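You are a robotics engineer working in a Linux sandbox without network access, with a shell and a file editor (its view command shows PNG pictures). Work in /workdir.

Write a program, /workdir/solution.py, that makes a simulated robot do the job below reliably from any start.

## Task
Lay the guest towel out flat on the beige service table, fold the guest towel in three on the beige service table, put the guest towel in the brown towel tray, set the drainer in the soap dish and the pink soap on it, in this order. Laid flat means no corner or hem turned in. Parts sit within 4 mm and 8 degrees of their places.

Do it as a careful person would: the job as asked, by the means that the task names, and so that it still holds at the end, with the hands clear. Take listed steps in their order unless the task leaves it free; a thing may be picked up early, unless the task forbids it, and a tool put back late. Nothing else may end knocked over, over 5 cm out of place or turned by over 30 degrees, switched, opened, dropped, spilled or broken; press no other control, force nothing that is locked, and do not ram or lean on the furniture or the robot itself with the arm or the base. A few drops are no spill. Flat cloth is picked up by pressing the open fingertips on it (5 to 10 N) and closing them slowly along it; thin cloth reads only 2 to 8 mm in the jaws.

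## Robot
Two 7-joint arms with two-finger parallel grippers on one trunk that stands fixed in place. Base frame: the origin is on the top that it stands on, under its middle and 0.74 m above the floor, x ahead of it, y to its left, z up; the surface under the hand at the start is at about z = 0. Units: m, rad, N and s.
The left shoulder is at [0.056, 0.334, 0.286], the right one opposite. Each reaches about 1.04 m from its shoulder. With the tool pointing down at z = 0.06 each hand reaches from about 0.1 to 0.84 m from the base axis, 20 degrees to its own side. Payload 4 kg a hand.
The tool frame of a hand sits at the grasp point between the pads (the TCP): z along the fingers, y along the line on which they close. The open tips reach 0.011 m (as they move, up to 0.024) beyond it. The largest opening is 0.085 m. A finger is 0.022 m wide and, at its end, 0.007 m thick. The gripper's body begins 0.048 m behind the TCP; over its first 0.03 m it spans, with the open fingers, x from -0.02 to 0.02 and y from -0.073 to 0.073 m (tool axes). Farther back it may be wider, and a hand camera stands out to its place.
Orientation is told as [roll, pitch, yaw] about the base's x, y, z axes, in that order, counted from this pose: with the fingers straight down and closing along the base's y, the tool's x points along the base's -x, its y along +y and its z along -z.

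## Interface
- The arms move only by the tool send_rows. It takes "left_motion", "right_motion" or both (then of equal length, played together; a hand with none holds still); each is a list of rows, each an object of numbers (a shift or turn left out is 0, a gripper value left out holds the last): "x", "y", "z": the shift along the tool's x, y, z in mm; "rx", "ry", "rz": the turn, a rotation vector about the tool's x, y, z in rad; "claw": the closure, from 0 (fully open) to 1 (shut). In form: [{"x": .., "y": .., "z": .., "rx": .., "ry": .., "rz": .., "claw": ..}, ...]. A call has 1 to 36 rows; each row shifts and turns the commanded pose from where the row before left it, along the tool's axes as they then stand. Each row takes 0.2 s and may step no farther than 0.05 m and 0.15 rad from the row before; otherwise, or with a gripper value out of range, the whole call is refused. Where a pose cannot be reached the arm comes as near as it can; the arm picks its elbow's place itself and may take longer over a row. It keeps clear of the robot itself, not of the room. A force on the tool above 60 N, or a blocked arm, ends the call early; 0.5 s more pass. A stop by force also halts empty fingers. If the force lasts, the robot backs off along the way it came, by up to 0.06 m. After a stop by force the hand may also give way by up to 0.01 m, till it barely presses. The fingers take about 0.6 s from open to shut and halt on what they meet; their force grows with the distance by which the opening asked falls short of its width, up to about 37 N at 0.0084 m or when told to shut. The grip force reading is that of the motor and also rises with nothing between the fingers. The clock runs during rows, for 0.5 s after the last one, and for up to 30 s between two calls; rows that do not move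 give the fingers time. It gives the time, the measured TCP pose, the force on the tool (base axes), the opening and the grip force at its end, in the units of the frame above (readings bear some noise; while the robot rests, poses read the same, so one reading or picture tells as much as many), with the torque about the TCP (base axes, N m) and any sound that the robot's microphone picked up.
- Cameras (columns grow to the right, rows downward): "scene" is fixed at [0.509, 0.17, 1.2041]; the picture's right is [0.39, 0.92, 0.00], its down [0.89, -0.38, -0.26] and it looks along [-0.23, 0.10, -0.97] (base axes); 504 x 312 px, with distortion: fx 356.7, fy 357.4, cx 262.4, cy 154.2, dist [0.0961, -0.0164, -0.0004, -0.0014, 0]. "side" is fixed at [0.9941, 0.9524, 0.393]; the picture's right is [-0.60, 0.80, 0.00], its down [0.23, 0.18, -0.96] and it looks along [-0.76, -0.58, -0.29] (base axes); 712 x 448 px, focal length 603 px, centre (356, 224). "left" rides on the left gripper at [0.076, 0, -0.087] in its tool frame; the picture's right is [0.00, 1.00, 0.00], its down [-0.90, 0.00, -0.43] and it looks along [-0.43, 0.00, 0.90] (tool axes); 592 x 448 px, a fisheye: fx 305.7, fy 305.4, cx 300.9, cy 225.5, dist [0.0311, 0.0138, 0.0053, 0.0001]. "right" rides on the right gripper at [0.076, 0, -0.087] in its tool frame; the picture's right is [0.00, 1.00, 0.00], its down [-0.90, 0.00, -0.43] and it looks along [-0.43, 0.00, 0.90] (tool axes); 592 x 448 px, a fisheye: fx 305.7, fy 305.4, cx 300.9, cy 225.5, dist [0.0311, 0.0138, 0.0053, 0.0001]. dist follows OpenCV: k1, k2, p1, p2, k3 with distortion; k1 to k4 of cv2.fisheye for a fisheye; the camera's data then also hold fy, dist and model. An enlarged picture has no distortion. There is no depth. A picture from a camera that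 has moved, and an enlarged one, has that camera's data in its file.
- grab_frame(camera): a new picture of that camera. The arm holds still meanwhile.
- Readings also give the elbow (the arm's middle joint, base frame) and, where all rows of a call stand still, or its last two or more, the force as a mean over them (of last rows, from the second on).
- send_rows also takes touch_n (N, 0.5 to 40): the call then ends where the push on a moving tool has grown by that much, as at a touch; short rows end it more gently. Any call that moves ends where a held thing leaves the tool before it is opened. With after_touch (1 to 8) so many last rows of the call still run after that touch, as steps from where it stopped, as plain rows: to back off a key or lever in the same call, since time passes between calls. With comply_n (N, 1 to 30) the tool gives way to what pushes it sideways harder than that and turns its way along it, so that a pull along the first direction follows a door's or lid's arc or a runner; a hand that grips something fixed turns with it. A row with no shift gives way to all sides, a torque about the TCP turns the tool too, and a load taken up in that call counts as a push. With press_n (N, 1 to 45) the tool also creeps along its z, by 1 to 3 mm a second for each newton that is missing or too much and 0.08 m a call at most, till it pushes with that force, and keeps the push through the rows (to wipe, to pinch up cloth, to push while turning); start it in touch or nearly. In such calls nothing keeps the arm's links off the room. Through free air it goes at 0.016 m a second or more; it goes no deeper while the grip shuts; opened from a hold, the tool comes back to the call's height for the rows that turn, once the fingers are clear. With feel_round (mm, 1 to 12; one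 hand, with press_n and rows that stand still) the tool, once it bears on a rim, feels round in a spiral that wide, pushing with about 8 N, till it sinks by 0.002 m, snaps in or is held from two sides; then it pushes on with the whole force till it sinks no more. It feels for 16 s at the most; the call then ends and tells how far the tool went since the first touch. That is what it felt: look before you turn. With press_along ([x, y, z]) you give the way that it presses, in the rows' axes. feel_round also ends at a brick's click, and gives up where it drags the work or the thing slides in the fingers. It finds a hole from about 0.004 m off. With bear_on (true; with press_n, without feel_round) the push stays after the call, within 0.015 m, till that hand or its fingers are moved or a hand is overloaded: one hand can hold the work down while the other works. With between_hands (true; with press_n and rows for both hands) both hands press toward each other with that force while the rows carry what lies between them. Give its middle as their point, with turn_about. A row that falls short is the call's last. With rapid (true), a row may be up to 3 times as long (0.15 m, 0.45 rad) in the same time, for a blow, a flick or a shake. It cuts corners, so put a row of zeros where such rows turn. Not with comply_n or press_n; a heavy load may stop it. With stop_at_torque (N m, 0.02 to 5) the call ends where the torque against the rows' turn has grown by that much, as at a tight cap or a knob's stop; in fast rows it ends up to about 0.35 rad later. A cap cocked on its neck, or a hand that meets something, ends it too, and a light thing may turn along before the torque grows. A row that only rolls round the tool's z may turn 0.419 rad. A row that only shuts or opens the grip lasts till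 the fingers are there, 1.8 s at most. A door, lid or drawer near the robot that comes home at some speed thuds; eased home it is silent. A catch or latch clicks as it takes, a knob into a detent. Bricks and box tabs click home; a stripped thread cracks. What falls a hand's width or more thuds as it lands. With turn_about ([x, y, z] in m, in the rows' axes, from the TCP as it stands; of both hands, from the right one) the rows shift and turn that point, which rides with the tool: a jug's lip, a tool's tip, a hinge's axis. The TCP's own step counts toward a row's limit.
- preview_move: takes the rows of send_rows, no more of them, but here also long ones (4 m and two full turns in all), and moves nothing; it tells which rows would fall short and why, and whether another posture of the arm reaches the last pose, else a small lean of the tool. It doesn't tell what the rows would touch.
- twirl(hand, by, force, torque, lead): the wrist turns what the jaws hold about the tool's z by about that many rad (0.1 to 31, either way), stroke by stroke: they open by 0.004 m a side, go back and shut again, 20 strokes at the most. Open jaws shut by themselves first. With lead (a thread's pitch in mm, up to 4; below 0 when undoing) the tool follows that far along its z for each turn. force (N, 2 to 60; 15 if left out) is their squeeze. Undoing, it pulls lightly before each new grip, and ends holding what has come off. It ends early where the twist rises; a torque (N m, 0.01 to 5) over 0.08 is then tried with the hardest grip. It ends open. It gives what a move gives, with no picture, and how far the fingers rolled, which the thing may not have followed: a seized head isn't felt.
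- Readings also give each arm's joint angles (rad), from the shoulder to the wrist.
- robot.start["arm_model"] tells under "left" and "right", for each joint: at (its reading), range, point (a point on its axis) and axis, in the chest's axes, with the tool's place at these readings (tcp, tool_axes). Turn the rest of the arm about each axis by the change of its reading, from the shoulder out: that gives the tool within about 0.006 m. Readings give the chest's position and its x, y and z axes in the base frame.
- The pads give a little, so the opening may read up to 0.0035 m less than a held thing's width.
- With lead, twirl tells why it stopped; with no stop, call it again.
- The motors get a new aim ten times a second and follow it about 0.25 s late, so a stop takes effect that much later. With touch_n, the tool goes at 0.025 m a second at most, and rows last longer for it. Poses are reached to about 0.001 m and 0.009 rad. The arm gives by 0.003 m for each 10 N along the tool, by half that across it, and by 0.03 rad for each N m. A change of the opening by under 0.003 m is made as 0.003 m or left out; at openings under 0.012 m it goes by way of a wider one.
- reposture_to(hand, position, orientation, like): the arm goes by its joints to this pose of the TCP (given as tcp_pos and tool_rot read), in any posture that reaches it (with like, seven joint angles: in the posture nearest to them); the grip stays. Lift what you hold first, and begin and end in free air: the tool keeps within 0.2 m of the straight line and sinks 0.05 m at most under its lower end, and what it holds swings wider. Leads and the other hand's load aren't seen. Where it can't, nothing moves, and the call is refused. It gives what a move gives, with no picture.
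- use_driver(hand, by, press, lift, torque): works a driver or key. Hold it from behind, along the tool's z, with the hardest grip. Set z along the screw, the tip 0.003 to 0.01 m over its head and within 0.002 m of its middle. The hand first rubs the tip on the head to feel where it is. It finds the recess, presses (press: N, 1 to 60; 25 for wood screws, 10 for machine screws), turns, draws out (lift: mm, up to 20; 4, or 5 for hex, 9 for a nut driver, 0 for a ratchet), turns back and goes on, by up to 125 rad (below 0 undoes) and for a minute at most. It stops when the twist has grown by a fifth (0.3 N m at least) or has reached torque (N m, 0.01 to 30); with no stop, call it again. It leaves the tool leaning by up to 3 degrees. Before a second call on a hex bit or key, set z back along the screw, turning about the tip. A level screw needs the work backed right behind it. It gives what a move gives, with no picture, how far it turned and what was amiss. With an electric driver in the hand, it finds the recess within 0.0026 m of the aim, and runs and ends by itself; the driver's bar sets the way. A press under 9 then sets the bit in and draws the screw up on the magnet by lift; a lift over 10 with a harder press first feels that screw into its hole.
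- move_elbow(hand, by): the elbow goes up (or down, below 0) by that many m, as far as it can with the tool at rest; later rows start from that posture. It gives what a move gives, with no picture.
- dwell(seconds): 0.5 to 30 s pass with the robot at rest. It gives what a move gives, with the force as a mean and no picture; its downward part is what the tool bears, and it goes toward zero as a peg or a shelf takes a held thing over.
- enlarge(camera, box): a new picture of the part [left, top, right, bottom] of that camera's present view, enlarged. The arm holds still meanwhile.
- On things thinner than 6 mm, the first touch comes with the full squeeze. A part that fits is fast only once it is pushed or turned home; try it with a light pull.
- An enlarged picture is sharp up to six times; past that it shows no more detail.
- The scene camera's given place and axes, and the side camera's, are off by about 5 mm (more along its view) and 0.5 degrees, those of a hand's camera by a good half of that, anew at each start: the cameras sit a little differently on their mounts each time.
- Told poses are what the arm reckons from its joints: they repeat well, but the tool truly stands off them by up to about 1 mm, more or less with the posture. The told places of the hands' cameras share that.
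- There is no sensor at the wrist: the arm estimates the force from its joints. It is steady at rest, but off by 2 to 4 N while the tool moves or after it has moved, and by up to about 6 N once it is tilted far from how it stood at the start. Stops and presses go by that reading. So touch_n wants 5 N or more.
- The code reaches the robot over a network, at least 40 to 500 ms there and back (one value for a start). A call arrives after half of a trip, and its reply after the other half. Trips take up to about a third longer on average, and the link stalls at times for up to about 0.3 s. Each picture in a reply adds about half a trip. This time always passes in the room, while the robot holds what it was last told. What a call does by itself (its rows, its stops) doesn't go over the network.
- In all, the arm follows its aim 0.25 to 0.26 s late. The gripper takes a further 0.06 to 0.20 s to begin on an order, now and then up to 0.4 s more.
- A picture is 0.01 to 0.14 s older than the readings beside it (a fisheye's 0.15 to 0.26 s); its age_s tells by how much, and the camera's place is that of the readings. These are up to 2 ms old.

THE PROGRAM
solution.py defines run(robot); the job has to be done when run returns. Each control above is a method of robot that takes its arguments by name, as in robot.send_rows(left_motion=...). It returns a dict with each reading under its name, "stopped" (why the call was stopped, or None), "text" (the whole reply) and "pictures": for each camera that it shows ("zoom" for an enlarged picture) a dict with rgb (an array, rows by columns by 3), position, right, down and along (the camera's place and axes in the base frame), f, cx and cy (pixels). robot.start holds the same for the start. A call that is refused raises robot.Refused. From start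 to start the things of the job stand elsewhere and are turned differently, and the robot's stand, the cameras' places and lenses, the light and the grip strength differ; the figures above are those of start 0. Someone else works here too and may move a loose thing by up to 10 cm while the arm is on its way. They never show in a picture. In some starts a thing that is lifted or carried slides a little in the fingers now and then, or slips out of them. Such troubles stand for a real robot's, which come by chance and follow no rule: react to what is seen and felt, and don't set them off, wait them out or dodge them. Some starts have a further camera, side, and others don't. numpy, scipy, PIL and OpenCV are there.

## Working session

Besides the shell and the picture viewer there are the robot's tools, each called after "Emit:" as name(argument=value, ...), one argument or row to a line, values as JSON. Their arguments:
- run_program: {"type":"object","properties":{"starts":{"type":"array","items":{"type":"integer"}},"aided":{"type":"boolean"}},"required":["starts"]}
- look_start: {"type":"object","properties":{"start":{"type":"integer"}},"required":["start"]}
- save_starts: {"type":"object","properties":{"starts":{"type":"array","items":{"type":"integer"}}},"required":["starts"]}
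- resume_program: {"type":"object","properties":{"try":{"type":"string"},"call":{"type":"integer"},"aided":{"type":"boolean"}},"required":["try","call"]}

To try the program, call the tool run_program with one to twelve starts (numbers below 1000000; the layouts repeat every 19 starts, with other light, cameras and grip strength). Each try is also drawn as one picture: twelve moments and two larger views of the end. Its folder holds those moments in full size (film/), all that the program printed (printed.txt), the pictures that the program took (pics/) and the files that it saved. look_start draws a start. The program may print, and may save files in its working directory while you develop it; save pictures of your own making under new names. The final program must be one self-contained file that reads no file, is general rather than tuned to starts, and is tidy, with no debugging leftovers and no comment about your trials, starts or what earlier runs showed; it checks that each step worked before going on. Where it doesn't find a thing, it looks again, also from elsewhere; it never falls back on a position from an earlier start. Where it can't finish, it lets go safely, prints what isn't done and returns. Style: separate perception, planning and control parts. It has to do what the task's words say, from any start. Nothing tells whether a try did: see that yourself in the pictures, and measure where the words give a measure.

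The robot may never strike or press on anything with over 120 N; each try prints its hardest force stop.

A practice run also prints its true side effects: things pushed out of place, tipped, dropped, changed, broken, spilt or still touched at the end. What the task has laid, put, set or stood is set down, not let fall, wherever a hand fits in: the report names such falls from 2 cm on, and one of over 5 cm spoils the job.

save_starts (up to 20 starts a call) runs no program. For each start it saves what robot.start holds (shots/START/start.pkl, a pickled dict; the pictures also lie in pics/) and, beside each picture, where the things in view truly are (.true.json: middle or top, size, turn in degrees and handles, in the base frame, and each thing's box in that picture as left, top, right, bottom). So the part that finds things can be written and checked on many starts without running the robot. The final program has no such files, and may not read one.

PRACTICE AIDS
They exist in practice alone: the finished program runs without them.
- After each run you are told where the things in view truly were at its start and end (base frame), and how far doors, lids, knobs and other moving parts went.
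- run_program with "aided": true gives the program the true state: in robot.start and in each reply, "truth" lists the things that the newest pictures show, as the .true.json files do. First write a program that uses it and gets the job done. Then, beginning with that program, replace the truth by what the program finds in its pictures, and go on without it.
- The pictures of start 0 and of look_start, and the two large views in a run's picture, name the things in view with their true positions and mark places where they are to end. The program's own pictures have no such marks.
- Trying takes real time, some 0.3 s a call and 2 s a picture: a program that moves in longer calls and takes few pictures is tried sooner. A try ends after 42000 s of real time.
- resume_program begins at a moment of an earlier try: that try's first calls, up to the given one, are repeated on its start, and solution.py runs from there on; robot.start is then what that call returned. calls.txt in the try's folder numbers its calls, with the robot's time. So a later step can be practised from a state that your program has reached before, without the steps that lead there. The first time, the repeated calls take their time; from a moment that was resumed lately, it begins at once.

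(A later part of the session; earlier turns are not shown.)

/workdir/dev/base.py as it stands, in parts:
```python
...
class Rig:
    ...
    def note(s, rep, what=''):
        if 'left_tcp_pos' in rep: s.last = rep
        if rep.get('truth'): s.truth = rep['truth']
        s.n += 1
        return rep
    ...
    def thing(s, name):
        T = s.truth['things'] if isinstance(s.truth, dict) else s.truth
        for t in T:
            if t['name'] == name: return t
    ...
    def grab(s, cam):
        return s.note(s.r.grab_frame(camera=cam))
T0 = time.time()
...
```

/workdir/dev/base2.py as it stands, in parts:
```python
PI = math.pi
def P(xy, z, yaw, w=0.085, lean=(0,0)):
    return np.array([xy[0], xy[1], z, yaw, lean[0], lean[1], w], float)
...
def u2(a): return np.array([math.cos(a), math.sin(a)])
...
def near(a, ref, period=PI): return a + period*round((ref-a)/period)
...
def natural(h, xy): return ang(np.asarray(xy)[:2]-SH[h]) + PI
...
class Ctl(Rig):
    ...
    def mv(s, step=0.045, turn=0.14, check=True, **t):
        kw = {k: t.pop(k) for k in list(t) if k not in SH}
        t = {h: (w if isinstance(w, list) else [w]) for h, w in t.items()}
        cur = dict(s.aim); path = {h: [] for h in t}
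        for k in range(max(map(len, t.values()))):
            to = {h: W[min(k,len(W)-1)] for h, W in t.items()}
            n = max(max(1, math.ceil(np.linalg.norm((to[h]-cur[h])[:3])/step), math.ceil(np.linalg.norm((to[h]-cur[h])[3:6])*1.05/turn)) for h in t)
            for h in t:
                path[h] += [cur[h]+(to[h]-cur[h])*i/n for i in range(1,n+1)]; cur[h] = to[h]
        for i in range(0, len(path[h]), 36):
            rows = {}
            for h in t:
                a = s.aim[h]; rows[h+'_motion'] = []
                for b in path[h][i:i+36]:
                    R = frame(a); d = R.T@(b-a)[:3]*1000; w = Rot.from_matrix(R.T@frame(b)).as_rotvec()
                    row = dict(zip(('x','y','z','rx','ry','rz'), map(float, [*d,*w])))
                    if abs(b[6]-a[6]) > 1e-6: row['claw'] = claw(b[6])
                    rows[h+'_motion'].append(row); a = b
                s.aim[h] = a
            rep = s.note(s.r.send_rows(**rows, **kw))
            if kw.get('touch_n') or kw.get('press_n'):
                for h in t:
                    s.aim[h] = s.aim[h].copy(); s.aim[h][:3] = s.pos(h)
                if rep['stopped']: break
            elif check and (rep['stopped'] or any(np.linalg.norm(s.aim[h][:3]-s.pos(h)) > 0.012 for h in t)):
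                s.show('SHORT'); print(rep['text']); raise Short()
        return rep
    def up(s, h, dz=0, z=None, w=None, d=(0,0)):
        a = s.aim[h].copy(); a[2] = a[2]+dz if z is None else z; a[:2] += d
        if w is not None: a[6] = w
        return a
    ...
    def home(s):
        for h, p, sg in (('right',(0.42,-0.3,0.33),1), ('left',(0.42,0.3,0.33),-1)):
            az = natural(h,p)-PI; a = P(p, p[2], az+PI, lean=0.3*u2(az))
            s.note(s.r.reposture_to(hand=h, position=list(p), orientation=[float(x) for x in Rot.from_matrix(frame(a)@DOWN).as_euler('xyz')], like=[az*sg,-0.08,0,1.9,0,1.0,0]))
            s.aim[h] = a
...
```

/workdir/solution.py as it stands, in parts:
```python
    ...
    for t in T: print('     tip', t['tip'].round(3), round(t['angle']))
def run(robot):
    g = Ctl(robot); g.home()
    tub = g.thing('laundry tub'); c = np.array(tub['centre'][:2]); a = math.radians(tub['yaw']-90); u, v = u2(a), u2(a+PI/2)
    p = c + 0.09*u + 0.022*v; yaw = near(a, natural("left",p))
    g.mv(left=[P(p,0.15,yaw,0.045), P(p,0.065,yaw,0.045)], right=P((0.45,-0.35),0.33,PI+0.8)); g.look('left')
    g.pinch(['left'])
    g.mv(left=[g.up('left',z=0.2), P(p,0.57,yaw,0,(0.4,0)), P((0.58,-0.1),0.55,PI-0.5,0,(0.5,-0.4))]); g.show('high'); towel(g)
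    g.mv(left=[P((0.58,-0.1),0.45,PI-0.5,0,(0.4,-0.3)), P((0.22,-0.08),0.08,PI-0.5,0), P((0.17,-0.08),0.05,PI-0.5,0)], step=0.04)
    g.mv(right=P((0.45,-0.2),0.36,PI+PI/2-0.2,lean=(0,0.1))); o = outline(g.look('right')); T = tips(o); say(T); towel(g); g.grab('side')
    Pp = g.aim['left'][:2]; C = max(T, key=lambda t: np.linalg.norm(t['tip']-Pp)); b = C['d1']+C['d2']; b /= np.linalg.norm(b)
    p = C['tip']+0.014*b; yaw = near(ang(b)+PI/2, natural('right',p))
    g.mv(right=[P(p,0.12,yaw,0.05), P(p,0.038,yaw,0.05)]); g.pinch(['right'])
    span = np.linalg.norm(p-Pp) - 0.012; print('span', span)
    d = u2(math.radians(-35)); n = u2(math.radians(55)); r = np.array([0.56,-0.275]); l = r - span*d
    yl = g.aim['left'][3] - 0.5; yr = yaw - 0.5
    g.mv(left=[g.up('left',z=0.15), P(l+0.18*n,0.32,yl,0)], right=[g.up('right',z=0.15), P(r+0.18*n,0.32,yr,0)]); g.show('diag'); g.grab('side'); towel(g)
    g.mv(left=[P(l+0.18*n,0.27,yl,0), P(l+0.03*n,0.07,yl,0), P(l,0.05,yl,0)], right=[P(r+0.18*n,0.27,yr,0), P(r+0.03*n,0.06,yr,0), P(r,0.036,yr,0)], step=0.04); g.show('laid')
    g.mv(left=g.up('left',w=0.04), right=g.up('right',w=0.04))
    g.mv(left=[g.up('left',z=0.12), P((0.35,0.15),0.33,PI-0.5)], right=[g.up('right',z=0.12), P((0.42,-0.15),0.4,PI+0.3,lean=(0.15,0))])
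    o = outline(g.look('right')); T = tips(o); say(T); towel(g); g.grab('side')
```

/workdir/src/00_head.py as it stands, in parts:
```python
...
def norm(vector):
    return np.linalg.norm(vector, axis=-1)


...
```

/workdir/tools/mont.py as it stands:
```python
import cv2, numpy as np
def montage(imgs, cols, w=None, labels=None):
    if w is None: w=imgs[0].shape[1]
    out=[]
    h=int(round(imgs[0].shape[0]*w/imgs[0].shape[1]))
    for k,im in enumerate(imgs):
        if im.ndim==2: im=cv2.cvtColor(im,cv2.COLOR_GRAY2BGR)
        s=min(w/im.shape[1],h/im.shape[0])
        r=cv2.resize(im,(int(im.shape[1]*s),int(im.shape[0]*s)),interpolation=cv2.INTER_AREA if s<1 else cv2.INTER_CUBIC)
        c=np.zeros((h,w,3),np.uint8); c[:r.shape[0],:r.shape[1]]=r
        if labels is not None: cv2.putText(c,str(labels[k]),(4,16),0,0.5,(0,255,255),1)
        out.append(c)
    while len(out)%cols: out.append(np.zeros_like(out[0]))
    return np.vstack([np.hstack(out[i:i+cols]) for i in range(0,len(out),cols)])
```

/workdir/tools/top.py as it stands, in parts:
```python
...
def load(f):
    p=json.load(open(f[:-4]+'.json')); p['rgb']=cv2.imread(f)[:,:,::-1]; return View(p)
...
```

View /workdir/runs/010_start7/film.png

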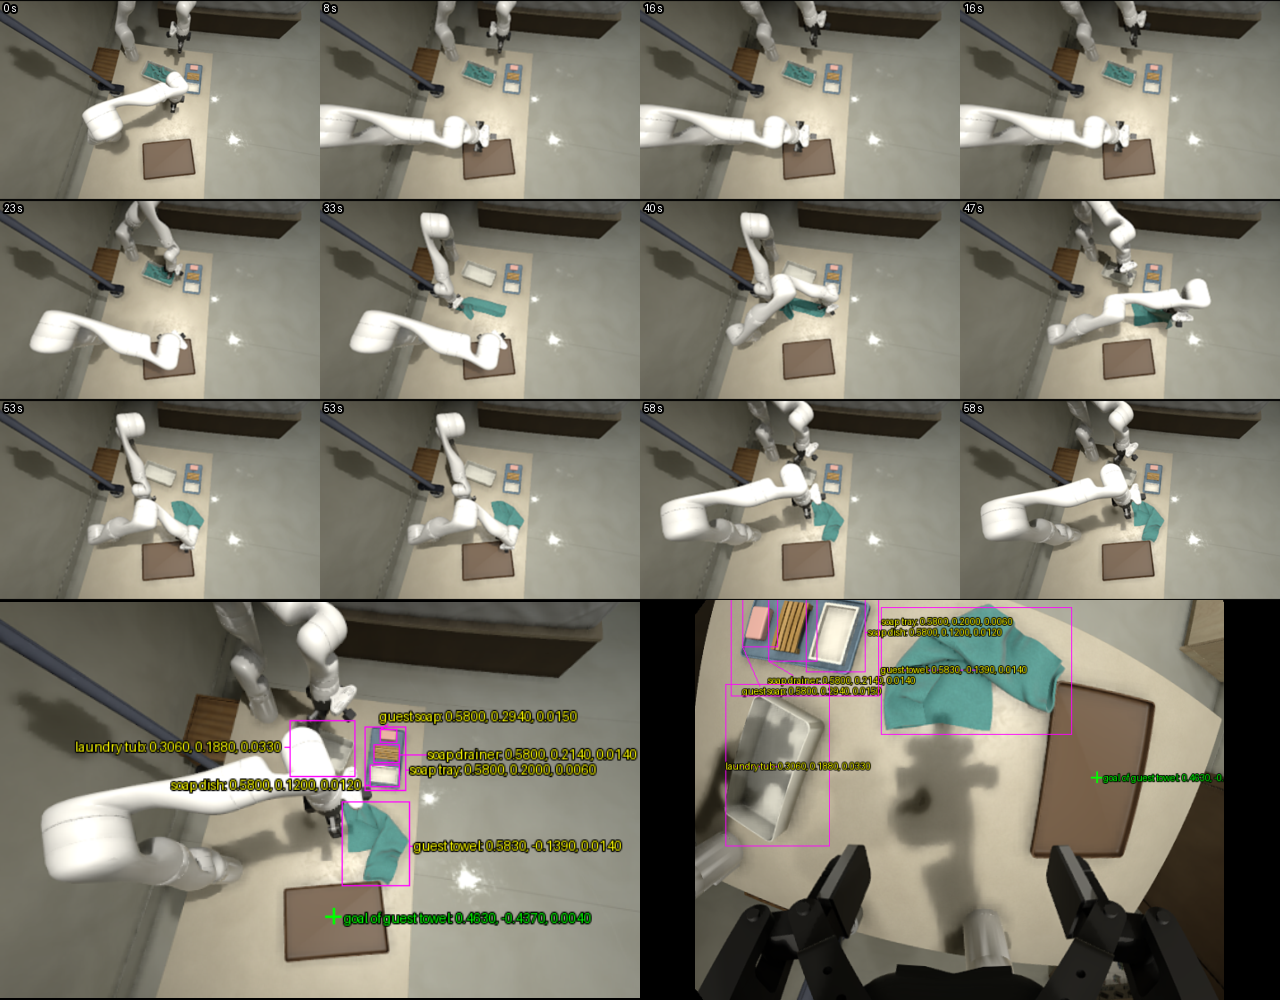

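```bash
cd /workdir; python3 - <<'E'
import json
S=[1,2,3,4,6,7,10,11,12,13,14,15]
V=[(.045,0,.09,.02,6,9),(.045,0,.09,.02,10,2),(.07,0,.07,0,6,2),(.07,0,.07,0,10,2),(.07,0,.07,0,10,6),(.085,0,.06,0,10,2),(.07,1,.09,0,6,2),(.07,1,.09,0,10,6),(.085,0,0.02,0,10,2),(.07,0,0.02,0,6,6),(.07,1,0.02,0,10,2),(.06,0,.08,0,15,2)]
T={}
for s,v in zip(S,V):
    t=[t for t in json.load(open(f'shots/{s}/pics/000_scene.true.json'))['things'] if t['name']=='laundry tub']
    if not t: t=[t for t in json.load(open(f'shots/{s}/pics/000_side.true.json'))['things'] if t['name']=='laundry tub']
    T[tuple(t[0]['centre'][:2])]=v
open('dev/e8.py','w').write('TAB = '+repr(T)+'''
def run(robot):
    import os
    g = Ctl(robot); g.home(); g.grab('scene')
    tub = g.thing('laundry tub'); c = np.array(tub['centre'][:2]); a = math.radians(tub['yaw']-90); u, v = u2(a), u2(a+PI/2)
    w, across, du, dv, press, n = TAB[min(TAB, key=lambda k: np.linalg.norm(c-k))]
    print(os.getcwd(), (w, across, du, dv, press, n))
    def rep(tag):
        g.grab('side'); t = g.thing('guest towel') or {}; L = g.last
        print(tag, 't', L['t'], 'z', L['left_tcp_pos'][2], 'Fz', L['left_wrist_force'][2], 'open', L['left_opening'], 'g', L['left_grasp_force'], 'top-z', round(t.get('top_z',0)-L['left_tcp_pos'][2],3), 'cz', [k[2] for k in t.get('own_corners',[])], 'wall', round(time.time()-T0))
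    p = c + du*u + dv*v; yaw = near(a+across*PI/2, natural('left',p))
    try:
        g.mv(left=[P(p,0.15,yaw,w), P(p,0.075,yaw,w)])
        g.mv(left=g.up('left',z=0.012), touch_n=6, step=0.006); rep('touch')
        g.mv(left=[g.up('left',w=w*(1-i/n)) for i in range(1,n+1)], press_n=press); rep('pinch')
        g.mv(left=g.up('left',z=0.25)); rep('0.25')
        g.note(robot.enlarge(camera='left', box=[225,230,375,345]))
        g.mv(left=[P(p,0.57,yaw,0,(0.4,0)), P((0.5,-0.05),0.57,PI-0.5,0,(0.4,-0.3)), P((0.45,-0.05),0.45,PI-0.5,0)]); rep('0.45')
        g.note(robot.dwell(seconds=4)); rep('dwell')
        g.note(robot.enlarge(camera='left', box=[225,230,375,345]))
    except Short: print('lost')
''')
print(T)
E
sed -i "s/s.show('SHORT'); print(rep\['text'\]); raise Short()/print('SHORT', rep['stopped'], rep['t'], [s.pos(h) for h in t]); raise Short()/" dev/base2.py
cat dev/base.py dev/base2.py dev/e8.py > solution.py
```

```text
{(0.287, 0.185): (0.045, 0, 0.09, 0.02, 6, 9), (0.277, 0.203): (0.045, 0, 0.09, 0.02, 10, 2), (0.264, 0.177): (0.07, 0, 0.07, 0, 6, 2), (0.322, 0.197): (0.07, 0, 0.07, 0, 10, 2), (0.315, 0.209): (0.07, 0, 0.07, 0, 10, 6), (0.306, 0.188): (0.085, 0, 0.06, 0, 10, 2), (0.294, 0.191): (0.07, 1, 0.09, 0, 6, 2), (0.35, 0.19): (0.07, 1, 0.09, 0, 10, 6), (0.299, 0.202): (0.085, 0, 0.02, 0, 10, 2), (0.29, 0.199): (0.07, 0, 0.02, 0, 6, 6), (0.331, 0.216): (0.07, 1, 0.02, 0, 10, 2), (0.319, 0.194): (0.06, 0, 0.08, 0, 15, 2)}
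```

Emit:
run_program(
  starts=[1,2,3,4,6,7,10,11,12,13,14,15],
  aided=true,
)

```text
start 1: the program ran to its end; ended at 43 s after 16 calls; force stops 0; side effects: guest towel is still touched; picture: runs/011_start1/film.png
truly, at the start (base frame, m): guest towel middle [0.288, 0.183, 0.024], its own corners [[0.411, 0.2, 0.007], [0.35, 0.286, 0.007], [0.164, 0.192, 0.024], [0.203, 0.074, 0.048]], 27% lying open; beige service table top [0.33, -0.15, 0.0], turned 90.0 degrees; towel tray top [0.489, -0.467, 0.004], turned 72.0 degrees; soap drainer middle [0.58, 0.214, 0.014], turned 180.0 degrees; guest soap middle [0.58, 0.294, 0.015], turned 180.0 degrees; laundry tub middle [0.287, 0.185, 0.033], turned 117.0 degrees; soap dish middle [0.58, 0.12, 0.012], turned 180.0 degrees; soap tray middle [0.58, 0.2, 0.006], turned 90.0 degrees
truly, at the end (base frame, m): guest towel middle [0.435, -0.043, 0.219], its own corners [[0.463, -0.041, 0.221], [0.477, -0.032, 0.356], [0.432, -0.06, 0.038], [0.389, -0.013, 0.003]], 14% lying open; beige service table top [0.33, -0.15, 0.0], turned 90.0 degrees; towel tray top [0.489, -0.467, 0.004], turned 72.0 degrees; soap drainer middle [0.58, 0.214, 0.014], turned 180.0 degrees; guest soap middle [0.58, 0.294, 0.015], turned 180.0 degrees; brown towel tray middle [0.489, -0.467, 0.011], turned 72.0 degrees
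/workdir/runs/011_start1 (0.045, 0, 0.09, 0.02, 6, 9)
touch t 20.3 z 0.0448 Fz 1.6 open 0.0456 g 0.0 top-z 0.017 cz [0.007, 0.007, 0.024, 0.048] wall 56
pinch t 29.5 z 0.0355 Fz 6.0 open 0.0053 g 9.6 top-z 0.027 cz [0.007, 0.007, 0.024, 0.048] wall 148
0.25 t 31.7 z 0.2492 Fz -0.9 open 0.004 g 5.3 top-z -0.02 cz [0.022, 0.161, 0.024, 0.048] wall 168
0.45 t 37.1 z 0.4487 Fz 0.3 open 0.0025 g 43.6 top-z -0.019 cz [0.223, 0.355, 0.039, 0.003] wall 209
dwell t 42.1 z 0.4492 Fz -0.5 open 0.0025 g 43.7 top-z -0.019 cz [0.221, 0.356, 0.038, 0.003] wall 244

start 2: the program ran to its end; ended at 32 s after 12 calls; force stops 0; side effects: none; picture: runs/011_start2/film.png
truly, at the start (base frame, m): guest towel middle [0.278, 0.201, 0.024], its own corners [[0.39, 0.149, 0.007], [0.385, 0.254, 0.007], [0.179, 0.276, 0.024], [0.147, 0.156, 0.048]], 26% lying open; beige service table top [0.33, -0.15, 0.0], turned 90.0 degrees; towel tray top [0.469, -0.415, 0.004], turned 92.0 degrees; soap drainer middle [0.58, 0.214, 0.014], turned 180.0 degrees; guest soap middle [0.58, 0.294, 0.015], turned 180.0 degrees; laundry tub middle [0.277, 0.203, 0.033], turned 84.0 degrees; soap dish middle [0.58, 0.12, 0.012], turned 180.0 degrees; soap tray middle [0.58, 0.2, 0.006], turned 90.0 degrees
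truly, at the end (base frame, m): guest towel middle [0.465, -0.079, 0.027], its own corners [[0.529, -0.113, 0.017], [0.529, -0.013, 0.007], [0.506, -0.151, 0.003], [0.496, -0.109, 0.003]], 23% lying open; beige service table top [0.33, -0.15, 0.0], turned 90.0 degrees; towel tray top [0.469, -0.415, 0.004], turned 92.0 degrees; soap drainer middle [0.58, 0.214, 0.014], turned 180.0 degrees; guest soap middle [0.58, 0.294, 0.015], turned 180.0 degrees; brown towel tray middle [0.469, -0.415, 0.011], turned 92.0 degrees
/workdir/runs/011_start2 (0.045, 0, 0.09, 0.02, 10, 2)
touch t 20.5 z 0.044 Fz 0.5 open 0.0448 g 0.1 top-z 0.018 cz [0.007, 0.007, 0.024, 0.048] wall 51
pinch t 24.3 z 0.0317 Fz 9.1 open 0.002 g 21.6 top-z 0.03 cz [0.007, 0.007, 0.024, 0.048] wall 88
0.25 t 26.4 z 0.2471 Fz -1.1 open 0.002 g 21.6 top-z -0.023 cz [0.019, 0.15, 0.025, 0.048] wall 109
SHORT stopped in row 19 (left hand): the held thing left the tool; the commanded pose is now the measured one 31.6 [array([ 0.4487, -0.0493,  0.4481])]
lost

start 3: the program ran to its end; ended at 37 s after 16 calls; force stops 0; side effects: guest towel is still touched; picture: runs/011_start3/film.png
truly, at the start (base frame, m): guest towel middle [0.264, 0.175, 0.024], its own corners [[0.352, 0.087, 0.007], [0.383, 0.188, 0.007], [0.196, 0.279, 0.024], [0.125, 0.176, 0.048]], 27% lying open; beige service table top [0.33, -0.15, 0.0], turned 90.0 degrees; towel tray top [0.495, -0.434, 0.004], turned 105.0 degrees; soap drainer middle [0.58, 0.214, 0.014], turned 180.0 degrees; guest soap middle [0.58, 0.294, 0.015], turned 180.0 degrees; laundry tub middle [0.264, 0.177, 0.033], turned 64.0 degrees; soap dish middle [0.58, 0.12, 0.012], turned 180.0 degrees; soap tray middle [0.58, 0.2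, 0.006], turned 90.0 degrees
truly, at the end (base frame, m): guest towel middle [0.418, -0.042, 0.32], its own corners [[0.532, -0.083, 0.424], [0.459, -0.022, 0.348], [0.344, -0.031, 0.156], [0.435, -0.039, 0.102]], 13% lying open; beige service table top [0.33, -0.15, 0.0], turned 90.0 degrees; towel tray top [0.495, -0.434, 0.004], turned 105.0 degrees; soap drainer middle [0.58, 0.214, 0.014], turned 180.0 degrees; guest soap middle [0.58, 0.294, 0.015], turned 180.0 degrees; brown towel tray middle [0.495, -0.434, 0.011], turned 105.0 degrees
/workdir/runs/011_start3 (0.07, 0, 0.07, 0, 6, 2)
touch t 21.1 z 0.0355 Fz -0.5 open 0.0696 g 0.3 top-z 0.023 cz [0.007, 0.007, 0.024, 0.048] wall 70
pinch t 24.3 z 0.0359 Fz 7.1 open 0.0079 g 35.8 top-z 0.023 cz [0.007, 0.007, 0.024, 0.048] wall 111
0.25 t 26.4 z 0.2475 Fz -1.7 open 0.0072 g 32.7 top-z 0.009 cz [0.212, 0.147, 0.022, 0.044] wall 137
0.45 t 31.4 z 0.4472 Fz -2.4 open 0.0072 g 32.3 top-z 0.007 cz [0.424, 0.348, 0.154, 0.106] wall 191
dwell t 36.4 z 0.4475 Fz -2.2 open 0.0072 g 32.2 top-z 0.008 cz [0.424, 0.348, 0.156, 0.102] wall 235

start 4: the program ran to its end; ended at 35 s after 16 calls; force stops 0; side effects: guest towel is still touched; picture: runs/011_start4/film.png
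truly, at the start (base frame, m): guest towel middle [0.324, 0.195, 0.024], its own corners [[0.447, 0.19, 0.007], [0.403, 0.285, 0.007], [0.204, 0.227, 0.024], [0.22, 0.103, 0.048]], 27% lying open; beige service table top [0.33, -0.15, 0.0], turned 90.0 degrees; towel tray top [0.477, -0.377, 0.004], turned 107.0 degrees; soap drainer middle [0.58, 0.214, 0.014], turned 180.0 degrees; guest soap middle [0.58, 0.294, 0.015], turned 180.0 degrees; laundry tub middle [0.322, 0.197, 0.033], turned 106.0 degrees; soap tray middle [0.58, 0.2, 0.006], turned 90.0 degrees; soap dish middle [0.58, 0.12, 0.012], turned 180.0 degrees
truly, at the end (base frame, m): guest towel middle [0.41, -0.032, 0.309], its own corners [[0.423, -0.107, 0.243], [0.486, -0.036, 0.346], [0.354, 0.031, 0.163], [0.416, -0.047, 0.102]], 13% lying open; beige service table top [0.33, -0.15, 0.0], turned 90.0 degrees; towel tray top [0.477, -0.377, 0.004], turned 107.0 degrees; soap drainer middle [0.58, 0.214, 0.014], turned 180.0 degrees; guest soap middle [0.58, 0.294, 0.015], turned 180.0 degrees; brown towel tray middle [0.477, -0.377, 0.011], turned 107.0 degrees
/workdir/runs/011_start4 (0.07, 0, 0.07, 0, 10, 2)
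touch t 20.5 z 0.0361 Fz 3.5 open 0.0705 g 1.1 top-z 0.022 cz [0.007, 0.007, 0.024, 0.048] wall 61
pinch t 23.4 z 0.0362 Fz 11.4 open 0.0088 g 25.6 top-z 0.023 cz [0.01, 0.007, 0.024, 0.048] wall 100
0.25 t 25.1 z 0.2454 Fz -3.0 open 0.0083 g 24.0 top-z 0.008 cz [0.226, 0.15, 0.022, 0.044] wall 119
0.45 t 29.9 z 0.4452 Fz 0.5 open 0.0073 g 20.8 top-z 0.007 cz [0.245, 0.348, 0.156, 0.103] wall 168
dwell t 34.5 z 0.4457 Fz 1.3 open 0.0073 g 20.6 top-z 0.006 cz [0.243, 0.345, 0.162, 0.102] wall 209

start 6: the program ran to its end; ended at 42 s after 16 calls; force stops 0; side effects: guest towel is still touched; picture: runs/011_start6/film.png
truly, at the start (base frame, m): guest towel middle [0.315, 0.206, 0.024], its own corners [[0.411, 0.128, 0.007], [0.432, 0.231, 0.007], [0.237, 0.303, 0.024], [0.177, 0.194, 0.048]], 27% lying open; beige service table top [0.33, -0.15, 0.0], turned 90.0 degrees; towel tray top [0.462, -0.442, 0.004], turned 111.0 degrees; soap drainer middle [0.58, 0.214, 0.014], turned 180.0 degrees; guest soap middle [0.58, 0.294, 0.015], turned 180.0 degrees; laundry tub middle [0.315, 0.209, 0.033], turned 70.0 degrees; soap dish middle [0.58, 0.12, 0.012], turned 180.0 degrees; soap tray middle [0.58, 0.2, 0.006], turned 90.0 degrees
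truly, at the end (base frame, m): guest towel middle [0.426, -0.045, 0.294], its own corners [[0.506, -0.108, 0.451], [0.499, -0.035, 0.36], [0.342, -0.029, 0.126], [0.456, -0.022, 0.066]], 13% lying open; beige service table top [0.33, -0.15, 0.0], turned 90.0 degrees; towel tray top [0.462, -0.442, 0.004], turned 111.0 degrees; soap drainer middle [0.58, 0.214, 0.014], turned 180.0 degrees; guest soap middle [0.58, 0.294, 0.015], turned 180.0 degrees; brown towel tray middle [0.462, -0.442, 0.011], turned 111.0 degrees
/workdir/runs/011_start6 (0.07, 0, 0.07, 0, 10, 6)
touch t 21.7 z 0.0356 Fz 2.9 open 0.0699 g 1.0 top-z 0.022 cz [0.007, 0.007, 0.024, 0.048] wall 62
pinch t 30.7 z 0.0365 Fz 9.6 open 0.0085 g 16.8 top-z 0.022 cz [0.007, 0.006, 0.023, 0.047] wall 177
0.25 t 32.4 z 0.2458 Fz -1.6 open 0.0067 g 10.5 top-z 0.003 cz [0.243, 0.16, 0.022, 0.046] wall 199
0.45 t 37.0 z 0.4453 Fz -0.7 open 0.0063 g 9.5 top-z 0.008 cz [0.451, 0.36, 0.123, 0.069] wall 243
dwell t 41.8 z 0.4458 Fz -0.5 open 0.0063 g 9.5 top-z 0.007 cz [0.451, 0.36, 0.124, 0.067] wall 283

start 7: the program ran to its end; ended at 36 s after 16 calls; force stops 0; side effects: guest towel is still touched; picture: runs/011_start7/film.png
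truly, at the start (base frame, m): guest towel middle [0.306, 0.186, 0.024], its own corners [[0.411, 0.119, 0.007], [0.42, 0.224, 0.007], [0.218, 0.273, 0.024], [0.17, 0.158, 0.048]], 27% lying open; beige service table top [0.33, -0.15, 0.0], turned 90.0 degrees; towel tray top [0.466, -0.427, 0.004], turned 104.0 degrees; soap drainer middle [0.58, 0.214, 0.014], turned 180.0 degrees; guest soap middle [0.58, 0.294, 0.015], turned 180.0 degrees; laundry tub middle [0.306, 0.188, 0.033], turned 76.0 degrees; soap tray middle [0.58, 0.2, 0.006], turned 90.0 degrees; soap dish middle [0.58, 0.12, 0.012], turned 180.0 degrees; brown towel tray middle [0.466, -0.427, 0.011], turned 104.0 degrees
truly, at the end (base frame, m): guest towel middle [0.419, -0.031, 0.342], its own corners [[0.517, -0.103, 0.398], [0.473, -0.036, 0.329], [0.432, -0.008, 0.185], [0.357, -0.033, 0.141]], 15% lying open; beige service table top [0.33, -0.15, 0.0], turned 90.0 degrees; towel tray top [0.466, -0.427, 0.004], turned 104.0 degrees; soap drainer middle [0.58, 0.214, 0.014], turned 180.0 degrees; guest soap middle [0.58, 0.294, 0.015], turned 180.0 degrees; brown towel tray middle [0.466, -0.427, 0.011], turned 104.0 degrees
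/workdir/runs/011_start7 (0.085, 0, 0.06, 0, 10, 2)
touch t 21.2 z 0.0342 Fz 2.2 open 0.0851 g 0.1 top-z 0.024 cz [0.007, 0.007, 0.024, 0.048] wall 56
pinch t 24.3 z 0.0398 Fz 10.2 open 0.0145 g 19.4 top-z 0.019 cz [0.007, 0.007, 0.023, 0.047] wall 95
0.25 t 26.2 z 0.2458 Fz -0.2 open 0.0135 g 17.9 top-z 0.019 cz [0.195, 0.133, 0.007, 0.007] wall 121
0.45 t 30.6 z 0.446 Fz 0.9 open 0.0129 g 16.7 top-z 0.02 cz [0.398, 0.33, 0.19, 0.142] wall 180
dwell t 35.5 z 0.4457 Fz 0.6 open 0.0129 g 16.0 top-z 0.02 cz [0.398, 0.329, 0.186, 0.14] wall 235

start 10: the program ran to its end; ended at 30 s after 12 calls; force stops 0; side effects: laundry tub was pushed out of place; laundry tub is still touched; picture: runs/011_start10/film.png
truly, at the start (base frame, m): guest towel middle [0.294, 0.189, 0.024], its own corners [[0.385, 0.105, 0.007], [0.413, 0.207, 0.007], [0.222, 0.291, 0.024], [0.156, 0.185, 0.048]], 26% lying open; beige service table top [0.33, -0.15, 0.0], turned 90.0 degrees; towel tray top [0.484, -0.399, 0.004], turned 92.0 degrees; soap drainer middle [0.58, 0.214, 0.014], turned 180.0 degrees; guest soap middle [0.58, 0.294, 0.015], turned 180.0 degrees; soap tray middle [0.58, 0.2, 0.006], turned 90.0 degrees; soap dish middle [0.58, 0.12, 0.012], turned 180.0 degrees; laundry tub middle [0.294, 0.191, 0.033], turned 66.0 degrees
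truly, at the end (base frame, m): guest towel middle [0.396, -0.155, 0.451], its own corners [[0.474, -0.077, 0.387], [0.376, -0.055, 0.393], [0.296, -0.222, 0.493], [0.408, -0.272, 0.524]], 24% lying open; beige service table top [0.33, -0.15, 0.0], turned 90.0 degrees; towel tray top [0.484, -0.399, 0.004], turned 92.0 degrees; soap drainer middle [0.58, 0.214, 0.014], turned 180.0 degrees; guest soap middle [0.58, 0.294, 0.015], turned 180.0 degrees; laundry tub middle [0.397, -0.152, 0.457], turned 156.0 degrees; brown towel tray middle [0.484, -0.399, 0.011], turned 92.0 degrees
/workdir/runs/011_start10 (0.07, 1, 0.09, 0, 6, 2)
touch t 20.8 z 0.0769 Fz -0.1 open 0.0806 g 0.0 top-z -0.015 cz [0.007, 0.007, 0.024, 0.048] wall 51
pinch t 22.9 z 0.0772 Fz 7.3 open 0.0032 g 29.4 top-z -0.015 cz [0.007, 0.007, 0.024, 0.048] wall 65
0.25 t 24.5 z 0.2478 Fz -3.3 open 0.0051 g 32.1 top-z -0.031 cz [0.176, 0.171, 0.128, 0.145] wall 76
SHORT None 30.2 [array([ 0.4508, -0.0355,  0.4499])]
lost

start 11: the program ran to its end; ended at 41 s after 9 calls; force stops 0; side effects: none; picture: runs/011_start11/film.png
truly, at the start (base frame, m): guest towel middle [0.351, 0.188, 0.024], its own corners [[0.47, 0.155, 0.007], [0.448, 0.258, 0.007], [0.241, 0.246, 0.024], [0.23, 0.122, 0.048]], 26% lying open; beige service table top [0.33, -0.15, 0.0], turned 90.0 degrees; towel tray top [0.482, -0.439, 0.004], turned 78.0 degrees; soap drainer middle [0.58, 0.214, 0.014], turned 180.0 degrees; guest soap middle [0.58, 0.294, 0.015], turned 180.0 degrees; soap tray middle [0.58, 0.2, 0.006], turned 90.0 degrees; laundry tub middle [0.35, 0.19, 0.033], turned 93.0 degrees; soap dish middle [0.58, 0.12, 0.012], turned 180.0 degrees
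truly, at the end (base frame, m): guest towel middle [0.314, 0.186, 0.024], its own corners [[0.433, 0.153, 0.007], [0.411, 0.256, 0.007], [0.204, 0.244, 0.024], [0.192, 0.12, 0.048]], 27% lying open; beige service table top [0.33, -0.15, 0.0], turned 90.0 degrees; towel tray top [0.482, -0.439, 0.004], turned 78.0 degrees; soap drainer middle [0.58, 0.214, 0.014], turned 180.0 degrees; guest soap middle [0.58, 0.294, 0.015], turned 180.0 degrees; laundry tub middle [0.313, 0.188, 0.033], turned 93.0 degrees; soap tray middle [0.58, 0.2, 0.006], turned 90.0 degrees; soap dish middle [0.58, 0.12, 0.012], turned 180.0 degrees; brown towel tray middle [0.482, -0.439, 0.011], turned 78.0 degrees
/workdir/runs/011_start11 (0.07, 1, 0.09, 0, 10, 6)
touch t 20.3 z 0.076 Fz 2.1 open 0.0724 g 0.1 top-z -0.014 cz [0.007, 0.007, 0.024, 0.048] wall 50
pinch t 39.3 z 0.0734 Fz 10.0 open 0.0259 g 8.3 top-z -0.011 cz [0.007, 0.007, 0.024, 0.048] wall 124
SHORT stopped in row 2 (left hand): the held thing left the tool; the commanded pose is now the measured one 40.5 [array([0.4441, 0.195 , 0.137 ])]
lost

start 12: the program ran to its end; ended at 38 s after 16 calls; force stops 0; side effects: guest towel is still touched; picture: runs/011_start12/film.png
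truly, at the start (base frame, m): guest towel middle [0.3, 0.199, 0.024], its own corners [[0.414, 0.151, 0.007], [0.405, 0.256, 0.007], [0.198, 0.271, 0.024], [0.171, 0.149, 0.048]], 26% lying open; beige service table top [0.33, -0.15, 0.0], turned 90.0 degrees; towel tray top [0.469, -0.41, 0.004], turned 69.0 degrees; soap drainer middle [0.58, 0.214, 0.014], turned 180.0 degrees; guest soap middle [0.58, 0.294, 0.015], turned 180.0 degrees; laundry tub middle [0.299, 0.202, 0.033], turned 86.0 degrees; soap dish middle [0.58, 0.12, 0.012], turned 180.0 degrees; soap tray middle [0.58, 0.2, 0.006], turned 90.0 degrees
truly, at the end (base frame, m): guest towel middle [0.436, -0.042, 0.371], its own corners [[0.491, -0.142, 0.338], [0.524, -0.023, 0.334], [0.429, -0.017, 0.236], [0.374, -0.058, 0.206]], 17% lying open; beige service table top [0.33, -0.15, 0.0], turned 90.0 degrees; towel tray top [0.469, -0.41, 0.004], turned 69.0 degrees; soap drainer middle [0.58, 0.214, 0.014], turned 180.0 degrees; guest soap middle [0.58, 0.294, 0.015], turned 180.0 degrees; brown towel tray middle [0.469, -0.41, 0.011], turned 69.0 degrees
/workdir/runs/011_start12 (0.085, 0, 0.02, 0, 10, 2)
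touch t 21.5 z 0.0349 Fz 4.7 open 0.0852 g 0.3 top-z 0.02 cz [0.007, 0.007, 0.024, 0.048] wall 70
pinch t 24.9 z 0.0392 Fz 14.4 open 0.032 g 20.5 top-z 0.017 cz [0.007, 0.007, 0.023, 0.048] wall 119
0.25 t 27.1 z 0.2456 Fz -0.4 open 0.0219 g 24.0 top-z 0.009 cz [0.147, 0.134, 0.041, 0.007] wall 155
0.45 t 32.4 z 0.4473 Fz 1.9 open 0.0213 g 20.7 top-z 0.009 cz [0.335, 0.332, 0.235, 0.204] wall 229
dwell t 37.5 z 0.4457 Fz 0.4 open 0.0213 g 21.1 top-z 0.01 cz [0.338, 0.334, 0.236, 0.206] wall 273

start 13: the program ran to its end; ended at 36 s after 16 calls; force stops 0; side effects: guest towel is still touched; picture: runs/011_start13/film.png
truly, at the start (base frame, m): guest towel middle [0.291, 0.197, 0.024], its own corners [[0.406, 0.15, 0.007], [0.396, 0.255, 0.007], [0.189, 0.267, 0.024], [0.163, 0.145, 0.048]], 26% lying open; beige service table top [0.33, -0.15, 0.0], turned 90.0 degrees; towel tray top [0.501, -0.38, 0.004], turned 108.0 degrees; soap drainer middle [0.58, 0.214, 0.014], turned 180.0 degrees; guest soap middle [0.58, 0.294, 0.015], turned 180.0 degrees; laundry tub middle [0.29, 0.199, 0.033], turned 86.0 degrees; soap dish middle [0.58, 0.12, 0.012], turned 180.0 degrees; soap tray middle [0.58, 0.2, 0.006], turned 90.0 degrees
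truly, at the end (base frame, m): guest towel middle [0.437, -0.05, 0.364], its own corners [[0.5, -0.131, 0.313], [0.493, -0.044, 0.298], [0.429, -0.004, 0.241], [0.407, -0.064, 0.2]], 15% lying open; beige service table top [0.33, -0.15, 0.0], turned 90.0 degrees; towel tray top [0.501, -0.38, 0.004], turned 108.0 degrees; soap drainer middle [0.58, 0.214, 0.014], turned 180.0 degrees; guest soap middle [0.58, 0.294, 0.015], turned 180.0 degrees; brown towel tray middle [0.501, -0.38, 0.011], turned 108.0 degrees
/workdir/runs/011_start13 (0.07, 0, 0.02, 0, 6, 6)
touch t 20.5 z 0.0419 Fz 2.4 open 0.0705 g 0.8 top-z 0.013 cz [0.007, 0.007, 0.024, 0.048] wall 62
pinch t 24.0 z 0.0451 Fz 8.4 open 0.0195 g 32.6 top-z 0.011 cz [0.007, 0.007, 0.023, 0.048] wall 113
0.25 t 25.7 z 0.2481 Fz -1.7 open 0.0187 g 28.8 top-z 0.008 cz [0.126, 0.106, 0.041, 0.007] wall 139
0.45 t 30.5 z 0.4481 Fz -1.7 open 0.0177 g 25.4 top-z 0.008 cz [0.312, 0.298, 0.241, 0.2] wall 204
dwell t 35.2 z 0.4483 Fz -2.0 open 0.0177 g 25.0 top-z 0.008 cz [0.313, 0.298, 0.241, 0.199] wall 260

start 14: the program ran to its end; ended at 37 s after 16 calls; force stops 0; side effects: guest towel is still touched; picture: runs/011_start14/film.png
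truly, at the start (base frame, m): guest towel middle [0.332, 0.214, 0.024], its own corners [[0.447, 0.168, 0.007], [0.436, 0.273, 0.007], [0.229, 0.283, 0.024], [0.204, 0.161, 0.048]], 26% lying open; beige service table top [0.33, -0.15, 0.0], turned 90.0 degrees; towel tray top [0.498, -0.501, 0.004], turned 100.0 degrees; soap drainer middle [0.58, 0.214, 0.014], turned 180.0 degrees; guest soap middle [0.58, 0.294, 0.015], turned 180.0 degrees; laundry tub middle [0.331, 0.216, 0.033], turned 87.0 degrees; soap dish middle [0.58, 0.12, 0.012], turned 180.0 degrees; soap tray middle [0.58, 0.2, 0.006], turned 90.0 degrees
truly, at the end (base frame, m): guest towel middle [0.441, -0.057, 0.366], its own corners [[0.522, -0.087, 0.316], [0.47, -0.039, 0.276], [0.403, -0.004, 0.245], [0.422, -0.101, 0.204]], 13% lying open; beige service table top [0.33, -0.15, 0.0], turned 90.0 degrees; towel tray top [0.498, -0.501, 0.004], turned 100.0 degrees; soap drainer middle [0.58, 0.214, 0.014], turned 180.0 degrees; guest soap middle [0.58, 0.294, 0.015], turned 180.0 degrees; brown towel tray middle [0.498, -0.501, 0.011], turned 100.0 degrees
/workdir/runs/011_start14 (0.07, 1, 0.02, 0, 10, 2)
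touch t 22.6 z 0.0327 Fz 1.9 open 0.0708 g 1.7 top-z 0.029 cz [0.007, 0.007, 0.028, 0.048] wall 66
pinch t 25.4 z 0.037 Fz 13.7 open 0.0188 g 29.9 top-z 0.031 cz [0.007, 0.007, 0.021, 0.048] wall 107
0.25 t 27.2 z 0.2445 Fz -2.1 open 0.0176 g 25.0 top-z 0.024 cz [0.13, 0.076, 0.056, 0.011] wall 131
0.45 t 32.4 z 0.4448 Fz -1.0 open 0.0132 g 29.8 top-z 0.021 cz [0.317, 0.277, 0.244, 0.205] wall 205
dwell t 37.1 z 0.4443 Fz 0.0 open 0.0132 g 29.7 top-z 0.022 cz [0.316, 0.276, 0.244, 0.204] wall 251

start 15: the program ran to its end; ended at 35 s after 16 calls; force stops 0; side effects: guest towel is still touched; picture: runs/011_start15/film.png
truly, at the start (base frame, m): guest towel middle [0.321, 0.192, 0.024], its own corners [[0.444, 0.21, 0.007], [0.382, 0.295, 0.007], [0.197, 0.201, 0.024], [0.237, 0.083, 0.048]], 27% lying open; beige service table top [0.33, -0.15, 0.0], turned 90.0 degrees; towel tray top [0.515, -0.406, 0.004], turned 103.0 degrees; soap drainer middle [0.58, 0.214, 0.014], turned 180.0 degrees; guest soap middle [0.58, 0.294, 0.015], turned 180.0 degrees; laundry tub middle [0.319, 0.194, 0.033], turned 117.0 degrees; soap dish middle [0.58, 0.12, 0.012], turned 180.0 degrees; soap tray middle [0.58, 0.2, 0.006], turned 90.0 degrees
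truly, at the end (base frame, m): guest towel middle [0.425, -0.045, 0.258], its own corners [[0.464, -0.117, 0.433], [0.463, -0.031, 0.34], [0.366, -0.054, 0.061], [0.458, -0.048, 0.027]], 10% lying open; beige service table top [0.33, -0.15, 0.0], turned 90.0 degrees; towel tray top [0.515, -0.406, 0.004], turned 103.0 degrees; soap drainer middle [0.58, 0.214, 0.014], turned 180.0 degrees; guest soap middle [0.58, 0.294, 0.015], turned 180.0 degrees; brown towel tray middle [0.515, -0.406, 0.011], turned 103.0 degrees
/workdir/runs/011_start15 (0.06, 0, 0.08, 0, 15, 2)
touch t 20.8 z 0.0365 Fz 4.2 open 0.0601 g 0.1 top-z 0.022 cz [0.007, 0.007, 0.024, 0.048] wall 59
pinch t 23.8 z 0.0364 Fz 16.4 open 0.0071 g 19.4 top-z 0.024 cz [0.01, 0.008, 0.024, 0.048] wall 92
0.25 t 25.5 z 0.2434 Fz 0.3 open 0.0064 g 16.8 top-z -0.01 cz [0.216, 0.148, 0.026, 0.048] wall 111
0.45 t 30.3 z 0.4441 Fz 1.6 open 0.0052 g 34.4 top-z -0.004 cz [0.434, 0.34, 0.061, 0.03] wall 161
dwell t 35.0 z 0.4434 Fz 0.4 open 0.0052 g 35.2 top-z -0.004 cz [0.434, 0.34, 0.061, 0.027] wall 201
```

```bash
cd /workdir; ls runs/011_start11/film runs/011_start11/pics | head -40; cat runs/011_start11/calls.txt; python3 - <<'E'
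import sys,glob; sys.path.insert(0,'tools')
from mont import *
F=[f for s in (10,11) for f in sorted(glob.glob(f'runs/011_start{s}/pics/*_side.png'))[:2]+sorted(glob.glob(f'runs/011_start{s}/pics/*_scene.png'))[1:2]]+sorted(glob.glob('runs/011_start3/pics/*zoom.png'))[:1]+sorted(glob.glob('runs/010_start7/pics/*right.png'))[1:3]
cv2.imwrite('view/m.jpg',montage([cv2.imread(f) for f in F],3,592,[f[5:] for f in F]),[1,85])
E
```

```text
runs/011_start11/film:
00_0s.png
01_0s.png
02_8s.png
03_8s.png
04_16s.png
05_16s.png
06_16s.png
07_16s.png
08_39s.png
09_39s.png
10_41s.png
11_41s.png

runs/011_start11/pics:
000_left.json
000_left.png
000_right.json
000_right.png
000_scene.json
000_scene.png
000_side.json
000_side.png
005_scene.json
005_scene.png
008_side.json
008_side.png
011_side.json
011_side.png
1 7.6 s reposture_to
2 15.7 s reposture_to
3 15.8 s grab_frame
4 19.1 s send_rows
5 20.3 s send_rows
6 20.4 s grab_frame
7 39.3 s send_rows
8 39.5 s grab_frame
9 40.5 s send_rows
```

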